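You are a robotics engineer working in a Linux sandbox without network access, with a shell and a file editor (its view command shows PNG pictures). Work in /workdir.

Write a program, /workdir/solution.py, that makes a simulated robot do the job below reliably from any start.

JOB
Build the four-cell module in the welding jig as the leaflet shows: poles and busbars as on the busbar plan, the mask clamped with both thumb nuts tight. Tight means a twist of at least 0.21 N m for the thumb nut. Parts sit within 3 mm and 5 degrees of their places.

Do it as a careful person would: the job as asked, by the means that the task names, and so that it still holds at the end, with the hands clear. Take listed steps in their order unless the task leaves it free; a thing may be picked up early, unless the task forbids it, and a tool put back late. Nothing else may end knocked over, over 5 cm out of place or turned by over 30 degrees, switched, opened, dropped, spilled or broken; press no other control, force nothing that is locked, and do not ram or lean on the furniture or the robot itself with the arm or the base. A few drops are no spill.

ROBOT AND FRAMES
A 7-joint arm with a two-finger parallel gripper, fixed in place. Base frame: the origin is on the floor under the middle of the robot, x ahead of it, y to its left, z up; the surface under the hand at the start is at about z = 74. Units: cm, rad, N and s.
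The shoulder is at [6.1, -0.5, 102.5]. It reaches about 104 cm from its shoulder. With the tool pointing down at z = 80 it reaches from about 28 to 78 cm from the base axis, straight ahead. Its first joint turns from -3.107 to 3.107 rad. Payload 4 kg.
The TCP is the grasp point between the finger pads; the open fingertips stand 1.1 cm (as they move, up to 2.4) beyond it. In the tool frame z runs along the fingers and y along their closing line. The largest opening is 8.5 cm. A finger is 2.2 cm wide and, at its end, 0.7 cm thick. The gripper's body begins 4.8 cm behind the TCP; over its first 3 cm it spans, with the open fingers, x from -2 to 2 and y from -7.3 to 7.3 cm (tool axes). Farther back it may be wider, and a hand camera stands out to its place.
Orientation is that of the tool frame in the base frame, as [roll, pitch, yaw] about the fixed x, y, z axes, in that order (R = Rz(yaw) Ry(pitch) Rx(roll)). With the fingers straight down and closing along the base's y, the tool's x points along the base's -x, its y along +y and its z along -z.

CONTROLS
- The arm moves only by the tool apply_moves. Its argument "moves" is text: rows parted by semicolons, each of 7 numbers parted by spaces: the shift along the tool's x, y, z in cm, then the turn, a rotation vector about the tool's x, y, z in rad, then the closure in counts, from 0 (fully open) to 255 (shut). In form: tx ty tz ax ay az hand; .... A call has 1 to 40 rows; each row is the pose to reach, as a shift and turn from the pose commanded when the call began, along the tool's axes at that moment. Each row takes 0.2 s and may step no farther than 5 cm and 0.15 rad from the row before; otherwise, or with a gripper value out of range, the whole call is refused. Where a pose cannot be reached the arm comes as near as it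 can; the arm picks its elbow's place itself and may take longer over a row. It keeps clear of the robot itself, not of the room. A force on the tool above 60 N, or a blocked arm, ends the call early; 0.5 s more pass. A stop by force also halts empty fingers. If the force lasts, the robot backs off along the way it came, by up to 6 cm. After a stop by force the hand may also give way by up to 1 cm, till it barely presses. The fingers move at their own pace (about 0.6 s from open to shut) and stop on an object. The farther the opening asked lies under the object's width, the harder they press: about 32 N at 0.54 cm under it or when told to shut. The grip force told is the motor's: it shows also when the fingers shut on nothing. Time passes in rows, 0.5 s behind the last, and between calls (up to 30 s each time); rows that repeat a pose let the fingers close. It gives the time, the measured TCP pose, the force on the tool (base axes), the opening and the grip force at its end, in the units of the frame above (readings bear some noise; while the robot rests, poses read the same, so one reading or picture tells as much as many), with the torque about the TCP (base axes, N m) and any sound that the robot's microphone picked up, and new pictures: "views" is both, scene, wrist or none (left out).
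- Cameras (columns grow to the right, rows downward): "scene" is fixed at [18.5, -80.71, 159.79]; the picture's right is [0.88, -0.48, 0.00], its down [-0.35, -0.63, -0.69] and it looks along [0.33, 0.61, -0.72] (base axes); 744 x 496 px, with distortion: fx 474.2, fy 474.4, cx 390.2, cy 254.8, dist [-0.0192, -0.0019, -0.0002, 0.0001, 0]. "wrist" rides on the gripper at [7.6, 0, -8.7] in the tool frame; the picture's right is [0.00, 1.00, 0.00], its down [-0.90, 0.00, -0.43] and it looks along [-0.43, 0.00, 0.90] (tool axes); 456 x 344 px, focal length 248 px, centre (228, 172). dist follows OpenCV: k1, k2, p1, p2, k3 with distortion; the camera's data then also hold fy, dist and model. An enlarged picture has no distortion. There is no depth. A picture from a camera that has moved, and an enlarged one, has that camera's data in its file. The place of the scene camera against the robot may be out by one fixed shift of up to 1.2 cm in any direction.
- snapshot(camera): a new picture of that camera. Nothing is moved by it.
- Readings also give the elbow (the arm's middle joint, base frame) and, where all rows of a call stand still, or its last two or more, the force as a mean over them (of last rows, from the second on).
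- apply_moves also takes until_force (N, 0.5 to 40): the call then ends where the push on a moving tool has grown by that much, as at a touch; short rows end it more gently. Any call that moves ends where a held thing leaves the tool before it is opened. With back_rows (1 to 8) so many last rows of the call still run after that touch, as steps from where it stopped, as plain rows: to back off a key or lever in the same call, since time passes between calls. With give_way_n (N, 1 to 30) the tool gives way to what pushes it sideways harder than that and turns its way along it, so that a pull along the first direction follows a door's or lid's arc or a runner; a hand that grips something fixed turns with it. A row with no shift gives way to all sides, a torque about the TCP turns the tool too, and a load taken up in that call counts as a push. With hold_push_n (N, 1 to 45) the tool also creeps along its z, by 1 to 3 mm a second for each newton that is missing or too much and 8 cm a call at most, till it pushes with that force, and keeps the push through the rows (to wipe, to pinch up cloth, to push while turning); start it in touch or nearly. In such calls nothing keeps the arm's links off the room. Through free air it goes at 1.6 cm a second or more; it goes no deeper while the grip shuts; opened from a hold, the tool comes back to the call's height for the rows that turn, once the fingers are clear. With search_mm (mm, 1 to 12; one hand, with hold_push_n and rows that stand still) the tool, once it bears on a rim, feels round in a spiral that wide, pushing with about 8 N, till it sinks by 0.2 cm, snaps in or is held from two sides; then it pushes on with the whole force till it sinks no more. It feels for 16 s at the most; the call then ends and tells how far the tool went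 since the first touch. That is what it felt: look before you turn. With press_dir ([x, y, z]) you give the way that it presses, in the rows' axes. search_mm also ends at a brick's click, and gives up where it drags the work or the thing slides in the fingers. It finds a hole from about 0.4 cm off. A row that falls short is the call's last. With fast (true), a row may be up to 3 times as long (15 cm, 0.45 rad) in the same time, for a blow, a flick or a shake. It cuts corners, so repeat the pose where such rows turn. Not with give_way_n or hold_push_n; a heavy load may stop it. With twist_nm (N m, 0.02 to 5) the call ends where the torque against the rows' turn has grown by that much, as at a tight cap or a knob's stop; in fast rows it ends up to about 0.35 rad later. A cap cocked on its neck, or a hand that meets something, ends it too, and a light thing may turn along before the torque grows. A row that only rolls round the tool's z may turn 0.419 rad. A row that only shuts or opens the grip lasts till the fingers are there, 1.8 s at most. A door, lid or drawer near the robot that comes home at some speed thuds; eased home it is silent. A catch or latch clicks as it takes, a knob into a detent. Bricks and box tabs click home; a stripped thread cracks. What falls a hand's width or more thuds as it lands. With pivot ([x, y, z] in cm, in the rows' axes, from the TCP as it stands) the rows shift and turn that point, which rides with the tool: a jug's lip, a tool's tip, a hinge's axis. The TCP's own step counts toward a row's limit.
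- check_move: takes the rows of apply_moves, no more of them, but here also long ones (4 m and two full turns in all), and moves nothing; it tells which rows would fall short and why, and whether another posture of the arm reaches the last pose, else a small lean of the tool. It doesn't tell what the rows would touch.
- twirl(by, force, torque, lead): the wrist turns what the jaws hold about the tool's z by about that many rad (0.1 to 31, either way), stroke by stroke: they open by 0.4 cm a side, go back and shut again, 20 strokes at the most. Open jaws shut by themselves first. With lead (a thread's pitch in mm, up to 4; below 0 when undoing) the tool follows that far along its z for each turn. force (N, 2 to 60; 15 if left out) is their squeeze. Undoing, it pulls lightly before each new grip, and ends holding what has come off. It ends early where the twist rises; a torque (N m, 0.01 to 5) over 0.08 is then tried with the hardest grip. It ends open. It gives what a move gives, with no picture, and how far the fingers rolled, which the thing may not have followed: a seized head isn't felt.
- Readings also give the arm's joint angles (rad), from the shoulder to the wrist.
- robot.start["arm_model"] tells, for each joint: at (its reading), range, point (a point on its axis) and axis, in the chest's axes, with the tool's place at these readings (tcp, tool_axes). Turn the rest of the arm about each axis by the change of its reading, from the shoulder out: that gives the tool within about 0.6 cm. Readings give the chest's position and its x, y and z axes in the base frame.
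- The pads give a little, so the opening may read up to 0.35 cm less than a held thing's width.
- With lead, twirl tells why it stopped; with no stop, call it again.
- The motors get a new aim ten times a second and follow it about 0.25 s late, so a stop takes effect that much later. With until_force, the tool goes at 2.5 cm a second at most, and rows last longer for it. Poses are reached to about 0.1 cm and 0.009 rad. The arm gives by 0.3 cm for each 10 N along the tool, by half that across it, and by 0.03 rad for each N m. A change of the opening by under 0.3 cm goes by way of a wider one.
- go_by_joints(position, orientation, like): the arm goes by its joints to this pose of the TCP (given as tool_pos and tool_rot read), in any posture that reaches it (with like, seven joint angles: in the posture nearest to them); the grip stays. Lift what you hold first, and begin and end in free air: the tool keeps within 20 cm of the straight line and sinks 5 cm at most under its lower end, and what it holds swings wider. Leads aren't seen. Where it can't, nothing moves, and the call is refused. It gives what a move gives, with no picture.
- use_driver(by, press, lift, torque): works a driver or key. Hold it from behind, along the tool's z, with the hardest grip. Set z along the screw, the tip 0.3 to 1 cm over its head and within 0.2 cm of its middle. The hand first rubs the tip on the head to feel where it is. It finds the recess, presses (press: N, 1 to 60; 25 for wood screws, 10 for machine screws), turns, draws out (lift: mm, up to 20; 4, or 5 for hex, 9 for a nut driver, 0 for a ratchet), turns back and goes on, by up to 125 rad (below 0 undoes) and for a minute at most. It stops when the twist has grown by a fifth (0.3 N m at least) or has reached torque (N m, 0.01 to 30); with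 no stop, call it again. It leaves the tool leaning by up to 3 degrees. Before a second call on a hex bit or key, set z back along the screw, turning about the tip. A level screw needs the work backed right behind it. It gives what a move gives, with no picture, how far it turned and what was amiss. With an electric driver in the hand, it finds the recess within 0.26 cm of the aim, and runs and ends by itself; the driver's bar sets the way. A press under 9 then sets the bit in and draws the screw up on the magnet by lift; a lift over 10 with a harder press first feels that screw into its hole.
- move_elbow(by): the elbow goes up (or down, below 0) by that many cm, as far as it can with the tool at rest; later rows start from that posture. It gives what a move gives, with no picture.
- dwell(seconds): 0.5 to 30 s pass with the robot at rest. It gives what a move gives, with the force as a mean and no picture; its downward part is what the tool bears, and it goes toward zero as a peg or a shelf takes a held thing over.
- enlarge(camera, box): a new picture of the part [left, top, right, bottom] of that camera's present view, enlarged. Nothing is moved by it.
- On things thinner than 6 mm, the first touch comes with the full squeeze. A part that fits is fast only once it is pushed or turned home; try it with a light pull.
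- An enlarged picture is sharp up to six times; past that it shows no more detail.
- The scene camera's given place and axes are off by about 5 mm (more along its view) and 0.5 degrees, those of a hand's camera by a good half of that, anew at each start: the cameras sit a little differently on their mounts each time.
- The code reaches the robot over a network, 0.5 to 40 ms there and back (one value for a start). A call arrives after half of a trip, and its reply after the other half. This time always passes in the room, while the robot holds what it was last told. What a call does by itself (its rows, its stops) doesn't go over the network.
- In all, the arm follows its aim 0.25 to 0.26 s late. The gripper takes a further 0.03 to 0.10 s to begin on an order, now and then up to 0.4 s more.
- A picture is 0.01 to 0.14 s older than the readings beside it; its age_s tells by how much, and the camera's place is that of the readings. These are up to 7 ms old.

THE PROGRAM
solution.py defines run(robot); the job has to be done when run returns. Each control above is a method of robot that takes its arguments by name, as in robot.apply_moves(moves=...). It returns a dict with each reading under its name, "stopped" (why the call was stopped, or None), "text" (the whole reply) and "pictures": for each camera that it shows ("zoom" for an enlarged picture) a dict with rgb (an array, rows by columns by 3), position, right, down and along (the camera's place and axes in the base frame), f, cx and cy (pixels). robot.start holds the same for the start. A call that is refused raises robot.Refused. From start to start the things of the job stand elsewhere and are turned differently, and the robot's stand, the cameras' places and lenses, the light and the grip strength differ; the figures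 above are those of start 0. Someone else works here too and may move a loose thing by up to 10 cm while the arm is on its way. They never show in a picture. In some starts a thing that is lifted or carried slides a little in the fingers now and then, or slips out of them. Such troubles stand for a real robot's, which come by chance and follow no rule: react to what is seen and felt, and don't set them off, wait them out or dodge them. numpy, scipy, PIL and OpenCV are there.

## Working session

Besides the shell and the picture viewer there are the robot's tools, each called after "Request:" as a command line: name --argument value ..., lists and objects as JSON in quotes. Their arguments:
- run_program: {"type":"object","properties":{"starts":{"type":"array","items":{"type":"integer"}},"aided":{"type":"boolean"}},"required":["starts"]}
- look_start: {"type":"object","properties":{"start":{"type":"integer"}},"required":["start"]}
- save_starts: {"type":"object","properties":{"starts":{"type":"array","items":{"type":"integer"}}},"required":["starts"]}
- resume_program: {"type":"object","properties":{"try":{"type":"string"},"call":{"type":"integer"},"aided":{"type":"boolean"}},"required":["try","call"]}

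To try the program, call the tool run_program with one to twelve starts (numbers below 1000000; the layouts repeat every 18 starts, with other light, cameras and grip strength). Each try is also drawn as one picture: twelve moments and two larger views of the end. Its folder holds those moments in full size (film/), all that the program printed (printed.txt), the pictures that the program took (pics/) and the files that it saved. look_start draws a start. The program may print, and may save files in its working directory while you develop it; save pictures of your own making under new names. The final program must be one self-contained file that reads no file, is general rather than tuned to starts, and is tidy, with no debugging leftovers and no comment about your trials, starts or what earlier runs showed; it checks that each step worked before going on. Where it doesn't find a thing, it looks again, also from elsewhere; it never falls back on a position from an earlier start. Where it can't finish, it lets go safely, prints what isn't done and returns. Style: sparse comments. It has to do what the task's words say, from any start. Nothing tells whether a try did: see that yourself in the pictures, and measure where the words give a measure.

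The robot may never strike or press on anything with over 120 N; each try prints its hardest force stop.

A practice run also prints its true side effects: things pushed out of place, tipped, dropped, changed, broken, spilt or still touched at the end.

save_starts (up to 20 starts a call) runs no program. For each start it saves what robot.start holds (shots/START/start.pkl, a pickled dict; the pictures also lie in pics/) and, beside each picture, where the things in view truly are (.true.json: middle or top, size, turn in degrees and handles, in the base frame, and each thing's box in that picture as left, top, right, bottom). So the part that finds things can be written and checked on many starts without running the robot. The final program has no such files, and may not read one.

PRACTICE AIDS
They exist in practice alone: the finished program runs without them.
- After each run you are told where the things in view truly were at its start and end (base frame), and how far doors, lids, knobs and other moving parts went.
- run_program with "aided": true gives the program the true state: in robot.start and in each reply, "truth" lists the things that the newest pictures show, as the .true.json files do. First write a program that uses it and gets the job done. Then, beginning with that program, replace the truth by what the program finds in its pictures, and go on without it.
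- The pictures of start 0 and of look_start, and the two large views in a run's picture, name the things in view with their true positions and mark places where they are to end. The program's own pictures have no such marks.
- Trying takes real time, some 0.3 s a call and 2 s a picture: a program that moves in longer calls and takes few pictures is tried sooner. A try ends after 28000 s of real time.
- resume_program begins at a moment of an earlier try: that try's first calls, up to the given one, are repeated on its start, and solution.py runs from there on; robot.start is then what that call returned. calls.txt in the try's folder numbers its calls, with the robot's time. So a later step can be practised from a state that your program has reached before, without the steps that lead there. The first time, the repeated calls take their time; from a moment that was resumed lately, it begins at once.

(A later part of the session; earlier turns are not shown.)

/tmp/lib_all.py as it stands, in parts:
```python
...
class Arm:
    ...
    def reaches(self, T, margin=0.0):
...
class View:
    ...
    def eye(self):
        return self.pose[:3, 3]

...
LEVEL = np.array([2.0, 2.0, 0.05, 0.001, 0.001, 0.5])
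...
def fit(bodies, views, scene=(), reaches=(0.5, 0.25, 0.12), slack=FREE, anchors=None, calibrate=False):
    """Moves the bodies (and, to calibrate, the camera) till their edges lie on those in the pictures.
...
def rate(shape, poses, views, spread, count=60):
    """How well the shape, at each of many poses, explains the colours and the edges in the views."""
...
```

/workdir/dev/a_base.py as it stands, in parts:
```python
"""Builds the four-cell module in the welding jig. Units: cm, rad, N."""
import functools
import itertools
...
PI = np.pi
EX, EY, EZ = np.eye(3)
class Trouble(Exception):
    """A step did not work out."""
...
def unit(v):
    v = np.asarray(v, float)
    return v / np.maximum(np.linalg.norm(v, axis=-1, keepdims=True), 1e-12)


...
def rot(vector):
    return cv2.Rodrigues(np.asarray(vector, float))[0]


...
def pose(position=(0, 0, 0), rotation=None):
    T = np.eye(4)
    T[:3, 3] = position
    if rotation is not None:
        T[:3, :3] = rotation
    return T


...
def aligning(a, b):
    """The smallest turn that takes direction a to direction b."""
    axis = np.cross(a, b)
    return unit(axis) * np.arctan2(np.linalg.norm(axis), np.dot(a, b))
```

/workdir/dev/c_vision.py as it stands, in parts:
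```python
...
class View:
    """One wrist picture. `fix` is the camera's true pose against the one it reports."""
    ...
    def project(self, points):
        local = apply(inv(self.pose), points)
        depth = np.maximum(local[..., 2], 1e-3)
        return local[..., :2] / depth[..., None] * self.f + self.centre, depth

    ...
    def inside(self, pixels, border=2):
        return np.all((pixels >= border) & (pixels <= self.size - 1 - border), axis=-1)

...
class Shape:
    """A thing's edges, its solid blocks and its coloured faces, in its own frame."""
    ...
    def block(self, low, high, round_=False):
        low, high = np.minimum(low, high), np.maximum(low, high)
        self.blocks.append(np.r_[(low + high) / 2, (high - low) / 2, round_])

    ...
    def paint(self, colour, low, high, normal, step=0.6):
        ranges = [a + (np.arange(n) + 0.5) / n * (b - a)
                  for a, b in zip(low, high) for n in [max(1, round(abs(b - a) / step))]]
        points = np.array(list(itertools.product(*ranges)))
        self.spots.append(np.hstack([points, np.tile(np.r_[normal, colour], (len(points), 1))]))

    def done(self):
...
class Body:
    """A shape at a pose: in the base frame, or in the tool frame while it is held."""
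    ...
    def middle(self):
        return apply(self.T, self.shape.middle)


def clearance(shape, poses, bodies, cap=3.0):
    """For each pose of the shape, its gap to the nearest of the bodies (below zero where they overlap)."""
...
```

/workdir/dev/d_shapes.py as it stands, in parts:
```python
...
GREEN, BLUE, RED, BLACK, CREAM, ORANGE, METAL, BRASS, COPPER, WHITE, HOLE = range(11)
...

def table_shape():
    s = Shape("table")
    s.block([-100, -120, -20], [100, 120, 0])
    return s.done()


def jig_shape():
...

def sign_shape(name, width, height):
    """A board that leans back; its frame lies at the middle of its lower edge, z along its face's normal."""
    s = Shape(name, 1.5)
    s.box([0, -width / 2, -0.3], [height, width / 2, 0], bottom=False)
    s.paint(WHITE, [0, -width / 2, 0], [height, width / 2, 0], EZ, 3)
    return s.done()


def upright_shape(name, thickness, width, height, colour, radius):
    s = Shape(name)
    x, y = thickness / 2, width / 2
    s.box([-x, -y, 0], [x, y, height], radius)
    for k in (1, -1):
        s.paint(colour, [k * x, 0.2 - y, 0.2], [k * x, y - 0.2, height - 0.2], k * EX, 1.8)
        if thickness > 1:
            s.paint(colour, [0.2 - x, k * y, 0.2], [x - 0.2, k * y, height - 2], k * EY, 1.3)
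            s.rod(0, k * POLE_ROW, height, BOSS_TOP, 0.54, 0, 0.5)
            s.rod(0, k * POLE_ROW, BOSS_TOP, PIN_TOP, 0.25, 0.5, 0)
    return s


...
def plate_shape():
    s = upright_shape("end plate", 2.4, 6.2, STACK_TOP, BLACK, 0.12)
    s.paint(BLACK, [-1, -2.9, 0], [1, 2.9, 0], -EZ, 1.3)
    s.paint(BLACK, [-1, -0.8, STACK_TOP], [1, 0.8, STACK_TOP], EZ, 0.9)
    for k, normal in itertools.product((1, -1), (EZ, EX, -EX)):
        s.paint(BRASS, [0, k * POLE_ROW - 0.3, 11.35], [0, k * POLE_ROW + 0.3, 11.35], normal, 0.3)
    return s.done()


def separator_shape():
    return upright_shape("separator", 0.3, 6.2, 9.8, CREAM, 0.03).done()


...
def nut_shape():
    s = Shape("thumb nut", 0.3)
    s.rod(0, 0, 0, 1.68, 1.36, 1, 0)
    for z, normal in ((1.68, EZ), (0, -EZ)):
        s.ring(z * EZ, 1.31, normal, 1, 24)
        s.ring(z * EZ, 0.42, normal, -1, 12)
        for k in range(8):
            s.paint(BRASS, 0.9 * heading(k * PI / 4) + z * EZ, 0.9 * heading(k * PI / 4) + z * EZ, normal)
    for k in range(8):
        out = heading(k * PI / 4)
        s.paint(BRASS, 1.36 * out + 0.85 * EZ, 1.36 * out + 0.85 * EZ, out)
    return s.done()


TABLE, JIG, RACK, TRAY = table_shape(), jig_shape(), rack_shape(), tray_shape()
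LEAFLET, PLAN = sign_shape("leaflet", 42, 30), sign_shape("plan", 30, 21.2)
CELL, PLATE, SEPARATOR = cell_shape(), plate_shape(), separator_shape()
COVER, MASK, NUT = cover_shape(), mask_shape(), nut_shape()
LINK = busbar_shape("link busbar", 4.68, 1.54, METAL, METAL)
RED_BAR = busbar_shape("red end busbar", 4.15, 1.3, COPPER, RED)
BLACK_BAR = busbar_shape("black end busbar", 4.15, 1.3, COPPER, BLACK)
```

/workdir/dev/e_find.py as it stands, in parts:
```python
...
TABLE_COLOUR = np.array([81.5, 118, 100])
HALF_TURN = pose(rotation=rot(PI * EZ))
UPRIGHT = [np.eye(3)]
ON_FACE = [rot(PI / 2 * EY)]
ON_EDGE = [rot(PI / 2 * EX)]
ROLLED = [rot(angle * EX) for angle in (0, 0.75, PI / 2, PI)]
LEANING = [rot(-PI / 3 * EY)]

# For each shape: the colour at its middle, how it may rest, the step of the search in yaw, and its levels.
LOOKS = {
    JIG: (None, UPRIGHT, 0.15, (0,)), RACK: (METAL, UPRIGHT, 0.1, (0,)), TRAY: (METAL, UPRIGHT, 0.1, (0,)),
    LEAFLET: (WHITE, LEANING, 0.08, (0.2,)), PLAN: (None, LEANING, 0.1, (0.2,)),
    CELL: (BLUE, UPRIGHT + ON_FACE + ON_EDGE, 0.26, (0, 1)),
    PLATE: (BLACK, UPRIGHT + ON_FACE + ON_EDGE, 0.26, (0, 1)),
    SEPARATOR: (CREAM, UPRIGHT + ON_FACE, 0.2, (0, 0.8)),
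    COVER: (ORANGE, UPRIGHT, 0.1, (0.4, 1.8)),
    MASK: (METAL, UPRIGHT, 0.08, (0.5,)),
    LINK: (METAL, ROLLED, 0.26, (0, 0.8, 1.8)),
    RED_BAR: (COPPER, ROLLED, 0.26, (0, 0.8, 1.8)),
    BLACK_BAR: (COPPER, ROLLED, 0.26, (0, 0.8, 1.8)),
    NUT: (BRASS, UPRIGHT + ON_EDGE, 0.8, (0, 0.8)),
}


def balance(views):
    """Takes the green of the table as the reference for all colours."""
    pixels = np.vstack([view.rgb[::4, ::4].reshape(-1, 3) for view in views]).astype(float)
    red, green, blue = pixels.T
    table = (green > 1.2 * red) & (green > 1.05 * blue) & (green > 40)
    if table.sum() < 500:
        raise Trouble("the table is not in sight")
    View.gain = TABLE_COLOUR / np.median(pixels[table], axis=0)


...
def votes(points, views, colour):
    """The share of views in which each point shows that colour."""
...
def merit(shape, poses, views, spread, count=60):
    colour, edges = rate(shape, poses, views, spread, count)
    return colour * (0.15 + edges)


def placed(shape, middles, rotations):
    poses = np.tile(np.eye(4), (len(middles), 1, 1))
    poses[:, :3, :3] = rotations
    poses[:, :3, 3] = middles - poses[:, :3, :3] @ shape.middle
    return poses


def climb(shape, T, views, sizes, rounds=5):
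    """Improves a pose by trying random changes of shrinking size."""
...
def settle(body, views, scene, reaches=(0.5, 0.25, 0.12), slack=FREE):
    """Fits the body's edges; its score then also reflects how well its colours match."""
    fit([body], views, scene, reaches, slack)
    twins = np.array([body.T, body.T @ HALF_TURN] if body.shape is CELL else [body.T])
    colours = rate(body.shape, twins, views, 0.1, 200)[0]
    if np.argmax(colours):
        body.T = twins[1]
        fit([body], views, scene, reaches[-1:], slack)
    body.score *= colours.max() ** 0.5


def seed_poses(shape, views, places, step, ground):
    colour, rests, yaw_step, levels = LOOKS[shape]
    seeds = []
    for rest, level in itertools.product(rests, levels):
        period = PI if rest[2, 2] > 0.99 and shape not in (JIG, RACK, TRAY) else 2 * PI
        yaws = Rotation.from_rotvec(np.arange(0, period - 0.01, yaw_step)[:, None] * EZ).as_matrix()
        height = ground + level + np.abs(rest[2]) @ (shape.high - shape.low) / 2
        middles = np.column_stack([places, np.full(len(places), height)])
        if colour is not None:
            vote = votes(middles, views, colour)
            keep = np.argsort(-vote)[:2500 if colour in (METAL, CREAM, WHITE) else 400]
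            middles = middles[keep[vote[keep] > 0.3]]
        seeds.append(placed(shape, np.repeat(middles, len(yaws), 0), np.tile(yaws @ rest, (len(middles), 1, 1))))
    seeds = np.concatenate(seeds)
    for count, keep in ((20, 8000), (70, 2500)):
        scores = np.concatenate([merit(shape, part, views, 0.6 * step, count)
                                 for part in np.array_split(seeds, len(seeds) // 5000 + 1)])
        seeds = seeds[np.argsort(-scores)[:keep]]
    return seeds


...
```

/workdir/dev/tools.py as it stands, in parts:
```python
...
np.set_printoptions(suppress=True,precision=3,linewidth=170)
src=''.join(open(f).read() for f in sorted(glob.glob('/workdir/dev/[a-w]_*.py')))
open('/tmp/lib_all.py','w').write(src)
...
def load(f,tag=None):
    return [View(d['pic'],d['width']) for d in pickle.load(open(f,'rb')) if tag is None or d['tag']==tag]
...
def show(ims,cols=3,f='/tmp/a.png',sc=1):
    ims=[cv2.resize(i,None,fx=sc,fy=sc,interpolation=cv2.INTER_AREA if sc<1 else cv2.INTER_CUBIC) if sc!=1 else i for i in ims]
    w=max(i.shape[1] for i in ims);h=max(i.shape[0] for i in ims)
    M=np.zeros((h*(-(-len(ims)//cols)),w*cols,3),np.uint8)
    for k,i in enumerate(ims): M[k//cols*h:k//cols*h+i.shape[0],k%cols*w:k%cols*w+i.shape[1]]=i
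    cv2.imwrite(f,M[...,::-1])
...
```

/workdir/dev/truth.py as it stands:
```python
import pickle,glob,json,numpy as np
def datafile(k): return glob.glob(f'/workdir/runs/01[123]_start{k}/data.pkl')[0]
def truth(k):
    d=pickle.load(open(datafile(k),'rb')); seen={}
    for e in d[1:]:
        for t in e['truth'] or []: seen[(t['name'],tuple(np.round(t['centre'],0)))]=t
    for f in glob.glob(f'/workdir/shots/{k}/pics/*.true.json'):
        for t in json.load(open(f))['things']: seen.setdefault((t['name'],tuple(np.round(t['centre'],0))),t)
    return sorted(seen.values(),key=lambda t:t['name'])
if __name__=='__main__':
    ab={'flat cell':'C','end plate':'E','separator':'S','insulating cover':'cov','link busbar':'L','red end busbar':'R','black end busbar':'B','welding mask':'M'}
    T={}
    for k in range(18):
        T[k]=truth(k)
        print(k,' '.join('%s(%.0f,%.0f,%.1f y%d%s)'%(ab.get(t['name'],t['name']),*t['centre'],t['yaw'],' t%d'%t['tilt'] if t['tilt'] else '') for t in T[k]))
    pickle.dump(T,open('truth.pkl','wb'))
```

```bash
cd /workdir/dev; python - <<'E'
s=open('d_shapes.py').read()
a=s.index('def sign_shape'); b=s.index('def upright_shape')
s=s[:a]+'''def sign_shape(name, width, height):
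    """A board that leans back by 30 degrees: x runs up its face from the lower edge, z out of it."""
    s = Shape(name, 1.2)
    y = width / 2
    s.block([0, -y, -8], [height, y, 0])
    s.line([0, -y, 0], [0, y, 0], EZ, -EX)
    s.paint(WHITE, [0.6, -y, 0], [0.6, y, 0], EZ, 3)
    s.paint(GREEN, [-1.2, -y, 1.2], [-1.2, y, 1.2], EZ, 3)
    for k in (1, -1):
        s.line([0, k * y, 0], [height, k * y, 0], EZ, k * EY)
        s.paint(WHITE, [0, k * (y - 0.6), 0], [height, k * (y - 0.6), 0], EZ, 2)
        s.paint(GREEN, [-1, k * (y + 1.2), 0], [7, k * (y + 1.2), 0], EZ, 0.8)
    return s.done()


'''+s[b:]
open('d_shapes.py','w').write(s)

s=open('e_find.py').read()
a=s.index('HALF_TURN = '); b=s.index('def balance')
s=s[:a]+'''HALF_TURN = pose(rotation=rot(PI * EZ))
UPRIGHT, ON_FACE, ON_EDGE, LEANING = (rot(v) for v in (0 * EZ, PI / 2 * EY, PI / 2 * EX, -PI / 3 * EY))
ROLLED = [UPRIGHT, rot(0.75 * EX), ON_EDGE, rot(PI * EX)]

# How to look for a shape: the colour at its middle, the ways it may rest, the heights above the table that it
# may rest at, and the steps of the search in place and in yaw.
Look = collections.namedtuple("Look", "colour rests levels step yaw_step")
LOOKS = {
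    JIG: Look(None, [UPRIGHT], (0,), 2, 0.15),
    RACK: Look(METAL, [UPRIGHT], (0,), 2, 0.1),
    TRAY: Look(METAL, [UPRIGHT], (0,), 2, 0.1),
    LEAFLET: Look(None, [LEANING], (-3.6,), 1.6, 0.08),
    PLAN: Look(None, [LEANING], (-3.6,), 1.6, 0.1),
    CELL: Look(BLUE, [UPRIGHT, ON_FACE, ON_EDGE], (0, 1), 1, 0.26),
    PLATE: Look(BLACK, [UPRIGHT, ON_FACE, ON_EDGE], (0, 1), 1, 0.26),
    SEPARATOR: Look(CREAM, [UPRIGHT, ON_FACE], (0, 0.8), 1, 0.2),
    COVER: Look(ORANGE, [UPRIGHT], (0.4, 1.8), 1, 0.1),
    MASK: Look(METAL, [UPRIGHT], (0.6,), 1, 0.07),
    NUT: Look(BRASS, [UPRIGHT, ON_EDGE], (0, 0.8), 0.7, 0.8),
    LINK: Look(METAL, ROLLED, (0, 0.8, 1.8), 0.5, 0.26),
    RED_BAR: Look(COPPER, ROLLED, (0, 0.8, 1.8), 0.5, 0.26),
    BLACK_BAR: Look(COPPER, ROLLED, (0, 0.8, 1.8), 0.5, 0.26),
}


'''+s[b:]
a=s.index('def seed_poses')
s=s[:a]+'''def levelled(T, height=None):
    """The nearest upright pose."""
    position = T[:3, 3] if height is None else [T[0, 3], T[1, 3], height]
    return pose(position, rot(aligning(T[:3, 2], EZ)) @ T[:3, :3])


def seed_poses(shape, views, places, ground, obstacles):
    """Likely poses of the shape, the likeliest first."""
    look = LOOKS[shape]
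    seeds = []
    for rest, level in itertools.product(look.rests, look.levels):
        span = 0.7 if rest is LEANING else PI / 2 if rest is UPRIGHT else PI
        yaws = Rotation.from_rotvec(np.arange(-span, span - 0.01, look.yaw_step)[:, None] * EZ).as_matrix()
        height = ground + level + np.abs(rest[2]) @ (shape.high - shape.low) / 2
        middles = np.column_stack([places, np.full(len(places), height)])
        middles = middles[clearance(DOT, placed(DOT, middles, UPRIGHT), obstacles, 0) > -0.5]
        if look.colour is not None:
            vote = votes(middles, views, look.colour)
            keep = np.argsort(-vote)[:4000 if look.colour == METAL else 700]
            middles = middles[keep[vote[keep] > 0.3]]
        seeds.append(placed(shape, np.repeat(middles, len(yaws), 0), np.tile(yaws @ rest, (len(middles), 1, 1))))
    seeds = np.concatenate(seeds)
    for count, keep in ((20, 10000), (70, 2500)):
        scores = np.concatenate([merit(shape, part, views, 0.6 * look.step, count)
                                 for part in np.array_split(seeds, len(seeds) // 5000 + 1)])
        seeds = seeds[np.argsort(-scores)[:keep]]
    return seeds[clearance(shape, seeds, obstacles, 0) > -0.5 - 0.5 * look.step]


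def overlaps(body, others):
    thickness = np.min(body.shape.high - body.shape.low)
    return any(clearance(body.shape, body.T, [other])[0] < -min(0.5, thickness / 3 if other.shape is body.shape else 1)
               for other in others)


def seek(shape, count, views, places, ground, scene, good=0.42):
    """Up to so many bodies of this shape, with their middles near some of the places (x, y)."""
    step, yaw_step = LOOKS[shape].step, LOOKS[shape].yaw_step
    obstacles = [body for body in scene if body.shape is not TABLE]
    seeds = seed_poses(shape, views, places, ground, obstacles)
    tilt = 0.02 if step > 1 else 0.07
    sizes = np.r_[0.6 * step, 0.6 * step, 0.3, tilt, tilt, 0.5 * yaw_step]
    found, tried = [], []
    while len(found) < count:
        climbed = []
        while len(seeds) and len(climbed) < 10:
            climbed.append(climb(shape, seeds[0], views, sizes))
            middles = seeds[:, :3, :3] @ shape.middle + seeds[:, :3, 3]
            alike = np.abs(np.einsum("nij,ij->nj", seeds[:, :3, :3], seeds[0, :3, :3])).min(1) > 0.85
            seeds = seeds[(np.linalg.norm(middles - middles[0], axis=1) > 2.2 * step) | ~alike]
        for T, _ in sorted(climbed, key=lambda pair: -pair[1])[:5]:
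            tried.append(Body(shape, T))
            settle(tried[-1], views, obstacles + found, (0.6 * step, 0.3 * step, 0.12))
        tried = [body for body in tried if body.score > good and not overlaps(body, obstacles + found)]
        if not tried:
            break
        found.append(max(tried, key=lambda body: body.score))
        tried.remove(found[-1])
        seeds = seeds[clearance(shape, seeds, found[-1:], 0) > -0.1]
    return found
'''
s=s.replace("if body.shape is CELL else [body.T])","if body.shape in (CELL, JIG) else [body.T])")
s=s.replace('''        body.T = twins[1]
        fit([body], views, scene, reaches[-1:], slack)''','''        body.T = twins[1]
        fit([body], views, scene, reaches, slack)''')
open('e_find.py','w').write(s)
s=open('d_shapes.py').read()
s=s.replace('''def table_shape():
    s = Shape("table")
    s.block([-100, -120, -20], [100, 120, 0])
    return s.done()
''','''def plain_shape(name, low, high):
    s = Shape(name)
    s.block(low, high)
    return s.done()
''').replace("TABLE, JIG, RACK, TRAY = table_shape(), jig_shape()",'''TABLE, DOT = plain_shape("table", [-100, -120, -20], [100, 120, 0]), plain_shape("dot", [-0.01] * 3, [0.01] * 3)
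JIG, RACK, TRAY = jig_shape()''')
open('d_shapes.py','w').write(s)
s=open('a_base.py').read().replace("import functools","import collections\nimport functools"); open('a_base.py','w').write(s)
E
cat > f_bench.py <<'E'


# ---------------------------------------------------------------- what stands on the table

TABLE_HEIGHT = 74.0
STOCK = {CELL: 4, PLATE: 2, COVER: 1, SEPARATOR: 3, MASK: 1, NUT: 2, RED_BAR: 1, BLACK_BAR: 1, LINK: 3}
BUSBARS = (RED_BAR, BLACK_BAR, LINK)


class Bench:
    """The fixtures and the parts, where they were last seen."""

    def __init__(self):
        self.table = Body(TABLE, pose([50, 0, TABLE_HEIGHT]))
        self.jig = self.tray = self.border = None
        self.fixtures, self.loose, self.mounted = [self.table], [], []
        self.overview = []

    @property
    def ground(self):
        return self.table.T[2, 3]

    def scene(self, but=None):
        return [body for body in self.fixtures + self.loose + self.mounted if body is not but]

    def places(self, step, centre=None, radius=None):
        """A grid of places on the table, or on the part of it round a centre."""
        low, high = self.border.min(0), self.border.max(0)
        grid = np.stack(np.meshgrid(*(np.arange(a, b, step) for a, b in zip(low, high))), -1).reshape(-1, 2)
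        if centre is not None:
            grid = grid[np.linalg.norm(grid - centre[:2], axis=1) < radius]
        sides = unit(np.roll(self.border, -1, 0) - self.border)
        within = grid[:, None] - self.border
        return grid[np.all(sides[:, 0] * within[..., 1] - sides[:, 1] * within[..., 0] > -1.5, axis=1)]

    def find_fixtures(self, views):
        balance(views)
        grid = np.array(list(itertools.product(range(10, 96), range(-90, 91), [self.ground])))
        green = (votes(grid, views, GREEN) > 0.55).reshape(86, 181).astype(np.uint8)
        green = cv2.morphologyEx(green, cv2.MORPH_OPEN, np.ones((3, 3), np.uint8)).ravel() > 0
        self.border = cv2.convexHull(grid[green, :2].astype(np.float32))[:, 0].astype(float)
        self.fixtures, plates = [self.table], []
        for shape, height in ((JIG, 1.2), (TRAY, 0.8), (RACK, 0.8)):
            found = seek(shape, 1, views, self.places(2), self.ground, self.fixtures, 0.2)
            if not found:
                raise Trouble("the %s is not in sight" % shape.name)
            found[0].T = levelled(found[0].T, self.ground + height)
            self.fixtures.append(found[0])
            fit(self.fixtures[1:], views, self.fixtures, (1, 0.5, 0.25), LEVEL, calibrate=True)
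        self.jig, self.tray = self.fixtures[1:3]
        if self.jig.score < 0.4:
            raise Trouble("the jig is not clearly in sight")
        for shape in (LEAFLET, PLAN):
            self.fixtures += seek(shape, 1, views, self.places(LOOKS[shape].step), self.ground, self.fixtures, 0.25)

    def missing(self, shape):
        return STOCK[shape] - sum(body.shape is shape for body in self.loose + self.mounted)

    def find_parts(self, shapes, views, centre=None, radius=None, ground=None):
        """Looks for those parts of these shapes that are not accounted for."""
        for shape in shapes:
            if self.missing(shape) > 0:
                places = self.places(LOOKS[shape].step, centre, radius)
                self.loose += seek(shape, self.missing(shape), views, places, ground or self.ground, self.scene())
E
cat > /tmp/t.py <<'E'
import sys,time; sys.path.insert(0,'/workdir/dev')
from tools import *
from truth import datafile
TR=pickle.load(open('truth.pkl','rb'))
SH={'flat cell':CELL,'end plate':PLATE,'insulating cover':COVER,'separator':SEPARATOR,'welding mask':MASK,'thumb nut':NUT}
for k in map(int,sys.argv[1:]):
    View.fix=np.eye(4); vs=load(datafile(k),'survey')
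    s=[t for t in TR[k] if t['name']=='separator']; s=max(s,key=lambda t:t['centre'][1])['centre']
    J=np.array([s[0]-3.5,s[1]-28.7,75.2])
    B=Bench(); t=time.time(); B.find_fixtures(vs)
    print(k,'%.0fs'%(time.time()-t),*['%s %s y%.0f %.2f'%(b.shape.name[:4],(b.T[:2,3]-J[:2]).round(1),np.degrees(np.arctan2(b.T[1,0],b.T[0,0])),b.score) for b in B.fixtures[1:]])
    line='    '
    for name,sh in SH.items():
        t=time.time(); B.find_parts([sh],vs); bs=[b for b in B.loose if b.shape is sh]
        tr=[x for x in TR[k] if x['name']==name]; out=[]
        for b in bs:
            d=[np.linalg.norm(b.middle-x['centre']) for x in tr]+[99]; i=np.argmin(d)
            ok=d[i]<.5 and abs(np.degrees(np.arccos(b.T[2,2]))-tr[i]['tilt'])<4
            out.append('%.2f%s'%(b.score,'' if ok or sh is NUT else ':#%d(%.1f,t%d/%d)'%(i,d[i],np.degrees(np.arccos(b.T[2,2])),tr[i]['tilt']) if d[i]<3 else str(b.middle.round(0).astype(int)).replace(' ',',')))
        line+=' | %s %.0fs %s'%(sh.name[:4],time.time()-t,' '.join(out)+' MISS'*B.missing(sh))
    print(line,flush=True)
    pickle.dump((View.fix,View.gain,B.border,[(b.shape.name,b.T,b.score) for b in B.scene()]),open(f'/workdir/dev/world{k}.pkl','wb'))
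E
export OMP_NUM_THREADS=1 OPENBLAS_NUM_THREADS=1; (timeout 570 python /tmp/t.py 0 1 2 3 4 5 9 11 13 > /tmp/o1 2>&1 & sleep 1; timeout 570 python /tmp/t.py 6 7 8 10 12 16 14 15 17 > /tmp/o2 2>&1; wait); cat /tmp/o1 /tmp/o2
```

```text
0 28s jig [ 0.1 -0.1] y-0 0.65 tray [ -3.4 -30.6] y0 0.92 rack [-2.4 29.9] y0 0.64 leaf [25.1 12.8] y2 0.70 plan [ 16.5 -39.9] y10 0.86
     | cell 10s 0.63 0.61 0.58 0.57 | end  5s 0.70 0.70 | cove 3s 0.65 | sepa 7s 0.60 0.57 0.54 | mask 6s 0.75 | thum 3s 0.73 0.63
1 23s jig [0. 0.] y0 0.73 tray [ -3.4 -30.5] y0 0.81 rack [-2.5 30. ] y0 0.65 leaf [22.8  7.9] y-3 0.67
     | cell 12s 0.74 0.73 0.63 MISS | end  9s 0.84 0.83 | cove 4s 0.70 | sepa 11s 0.64 0.61 0.59 | mask 8s 0.80 | thum 3s 0.73 0.71
2 32s jig [-0. -0.] y0 0.70 tray [ -3.5 -30.5] y-0 0.88 rack [-2.5 30. ] y0 0.72 leaf [22.4 13.6] y1 0.76 plan [ 18.5 -36.4] y-16 0.88
     | cell 10s 0.73 0.72 0.68 0.48 | end  9s 0.63 0.62 | cove 4s 0.69 | sepa 11s 0.64 0.66 0.64 | mask 11s 0.77 | thum 4s 0.63 0.60
3 28s jig [0.  0.1] y0 0.70 tray [ -3.4 -30.4] y0 0.82 rack [-2.5 30.1] y0 0.64 leaf [23.3 10.5] y-4 0.77 plan [ 14.8 -38. ] y7 0.84
     | cell 9s 0.76 0.76 0.63 0.55 | end  10s 0.67 0.57 | cove 4s 0.74 | sepa 10s 0.62 0.55 0.54 | mask 8s 0.70 | thum 4s 0.77 0.68
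4 29s jig [-0.1  0.1] y0 0.72 tray [ -3.5 -30.4] y0 0.72 rack [-2.6 30.1] y0 0.70 leaf [19.8 13. ] y2 0.76 plan [ 22.9 -39.2] y21 0.75
     | cell 14s 0.77 0.75 0.67 0.66 | end  9s 0.72 0.69 | cove 4s 0.74 | sepa 10s 0.62 0.58 0.62 | mask 9s 0.80 | thum 3s 0.74 0.68
5 28s jig [ 0.  -0.1] y0 0.58 tray [ -3.4 -30.5] y0 0.78 rack [-2.5 29.9] y0 0.63 leaf [22.1  6.7] y5 0.78 plan [ 18.9 -34.5] y-2 0.81
     | cell 9s 0.65 0.64 0.55 MISS | end  8s 0.66 0.63 | cove 3s 0.62 | sepa 10s 0.51 0.50 0.50 | mask 9s 0.67 | thum 4s 0.72 0.62
9 29s jig [-0.  -0.1] y0 0.68 tray [ -3.6 -30.6] y0 0.86 rack [-2.6 29.9] y0 0.68 leaf [20.7 16.2] y1 0.82 plan [ 26. -24.] y-15 0.76
     | cell 10s 0.71 0.70 0.64 0.65 | end  9s 0.73 0.69 | cove 4s 0.68 | sepa 10s 0.62 0.61 0.73[86,31,79] | mask 9s 0.70 | thum 3s 0.72 0.65
6 28s jig [-0.  -0.1] y-0 0.67 tray [ -3.5 -30.6] y0 0.96 rack [-2.5 29.9] y0 0.67 leaf [23.1  9. ] y8 0.84 plan [ 25.3 -33.4] y3 0.86
     | cell 7s 0.63 0.61 0.59 MISS | end  6s 0.74 0.69 | cove 3s 0.66 | sepa 7s 0.62 0.60 0.66 | mask 7s 0.78 | thum 3s 0.76 0.62
7 23s jig [ 0.1 -0. ] y0 0.69 tray [ -4.4 -31.6] y-90 0.45 rack [-2.4 30. ] y0 0.68 leaf [23.7  9.7] y-1 0.78 plan [ 27.  -30.5] y-2 0.88
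     | cell 12s 0.66 0.65 0.64 0.59 | end  8s 0.76 0.74 | cove 4s 0.72 | sepa 10s 0.62 0.58 0.58 | mask 8s 0.79 | thum 4s 0.59 MISS
8 29s jig [-0. -0.] y-0 0.67 tray [ -3.5 -30.5] y0 0.77 rack [-2.5 30. ] y0 0.60 leaf [21.5 15. ] y-6 0.71 plan [ 24.2 -33.7] y4 0.86
     | cell 11s 0.60 0.60 0.50 0.49 | end  8s 0.70 0.63 | cove 3s 0.64 | sepa 9s 0.57 MISS MISS | mask 8s 0.69 | thum 4s 0.68 0.61
10 28s jig [-0.1  0.1] y0 0.68 tray [ -3.6 -30.4] y0 0.81 rack [-2.6 30.1] y0 0.65 leaf [23.4 16.5] y-2 0.71 plan [ 21.7 -25. ] y-0 0.86
     | cell 14s 0.78 0.58 0.52 0.57 | end  8s 0.61 0.60 | cove 4s 0.67 | sepa 10s 0.62 0.61 0.60 | mask 8s 0.75 | thum 4s 0.65 0.64
12 29s jig [-0.  0.] y-0 0.68 tray [35.6 17.8] y-87 0.36 rack [-2.5 30. ] y0 0.65 leaf [ 25.5 -34.6] y-21 0.55 plan [-17.  -33.5] y1 0.40
     | cell 12s 0.70 0.63 0.63 0.61 | end  8s 0.74 0.68 | cove 4s 0.77 | sepa 10s 0.64 0.64 0.59 | mask 9s 0.77 | thum 3s 0.74 0.65
16 28s jig [0.1 0. ] y-0 0.73 tray [ -3.4 -30.5] y0 0.83 rack [-2.4 30. ] y0 0.66 leaf [22.7 16.5] y0 0.79 plan [ 24.4 -32.1] y-6 0.85
     | cell 9s 0.73 0.67 0.65 0.61 | end  7s 0.77 0.75 | cove 4s 0.76 | sepa 10s 0.63 0.62 0.61 | mask 8s 0.77 | thum 4s 0.70 0.71
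14 32s jig [-0.1 -0.1] y0 0.72 tray [34.5  4. ] y-89 0.35 rack [-2.6 29.9] y0 0.65 leaf [ 21.9 -37.9] y-20 0.62 plan [-25.1 -63.3] y-1 0.39
     | cell 10s 0.71 0.66 0.62 0.61 | end  9s 0.68 0.65 | cove 4s 0.74 | sepa 10s 0.67 0.62 0.58 | mask 10s  MISS | thum 4s 0.75 0.72
```

```bash
cd /workdir/dev; cat >> tools.py <<'E'
ALL={s.name:s for s in (TABLE,JIG,RACK,TRAY,LEAFLET,PLAN,CELL,PLATE,SEPARATOR,COVER,MASK,NUT,LINK,RED_BAR,BLACK_BAR)}
ALL.update({'flat cell':CELL,'insulating cover':COVER,'welding mask':MASK})
Z=lambda d:rot(np.radians(d)*EZ)
def world(k):
    View.fix,View.gain,border,L=pickle.load(open(f'/workdir/dev/world{k}.pkl','rb'))
    B=Bench(); B.border=border; B.fixtures=[]
    for n,T,s in L:
        b=Body(ALL[n],T); b.score=s; (B.loose if b.shape in STOCK else B.fixtures).append(b)
    B.table,B.jig,B.tray=B.fixtures[:3]
    return B
def around(vs,p,r=9,n=6,px=200):
    out=[]
    for v in vs:
        u,d=v.project(np.array(p,float))
        if v.inside(u,0):
            h=r/d*v.f; M=np.array([[px/2/h,0,px/2-u[0]*px/2/h],[0,px/2/h,px/2-u[1]*px/2/h]]); out.append(cv2.warpAffine(v.rgb,M,(px,px),flags=cv2.INTER_CUBIC))
    return (out+[np.zeros((px,px,3),np.uint8)]*n)[:n]
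E
cat > /tmp/t.py <<'E'
import sys,time; sys.path.insert(0,'/workdir/dev')
from tools import *
from truth import datafile
TR=pickle.load(open('truth.pkl','rb'))
ims=[]
for k in (1,5,6,8,9):
    B=world(k); vs=load(datafile(k),'survey')
    for t in TR[k]:
        sh=ALL[t['name']]
        if sh in (CELL,SEPARATOR) and not any(b.shape is sh and np.linalg.norm(b.middle-t['centre'])<1 for b in B.loose):
            ims+=around(vs,t['centre'],n=7)
            if t['tilt']<5:
                b=Body(sh,pose([*t['centre'][:2],t['foot_top_z'][0]],Z(t['yaw']))); settle(b,vs,B.scene())
                print(k,t['name'],t['centre'],b.score,rate(sh,b.T[None],vs,.6),votes(b.middle[None],vs,LOOKS[sh].colour),overlaps(b,B.scene(B.table)))
            else: print(k,t,votes(np.array([t['centre']]),vs,BLUE))
B=world(7); vs=load(datafile(7),'survey'); ims+=around(vs,[49,-50,75],n=7)
show(ims,7)
E
python /tmp/t.py
```

```text
1 flat cell [56.2, 8.9, 80.8] 0.5950015776460098 (array([0.734]), array([0.55])) [0.308] False
5 flat cell [68.6, 8.0, 80.0] 0.5611718789091168 (array([0.693]), array([0.59])) [0.444] False
6 flat cell [43.0, -4.5, 80.0] 0.6097412420308825 (array([0.751]), array([0.645])) [0.154] False
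8 separator [64.5, 23.9, 79.7] 0.6248144906605703 (array([0.823]), array([0.687])) [0.889] False
8 separator [64.5, 20.1, 79.7] 0.5881893480929677 (array([0.698]), array([0.698])) [0.909] False
9 separator [59.5, 18.9, 79.7] 0.6275820074170151 (array([0.895]), array([0.753])) [0.909] False
```

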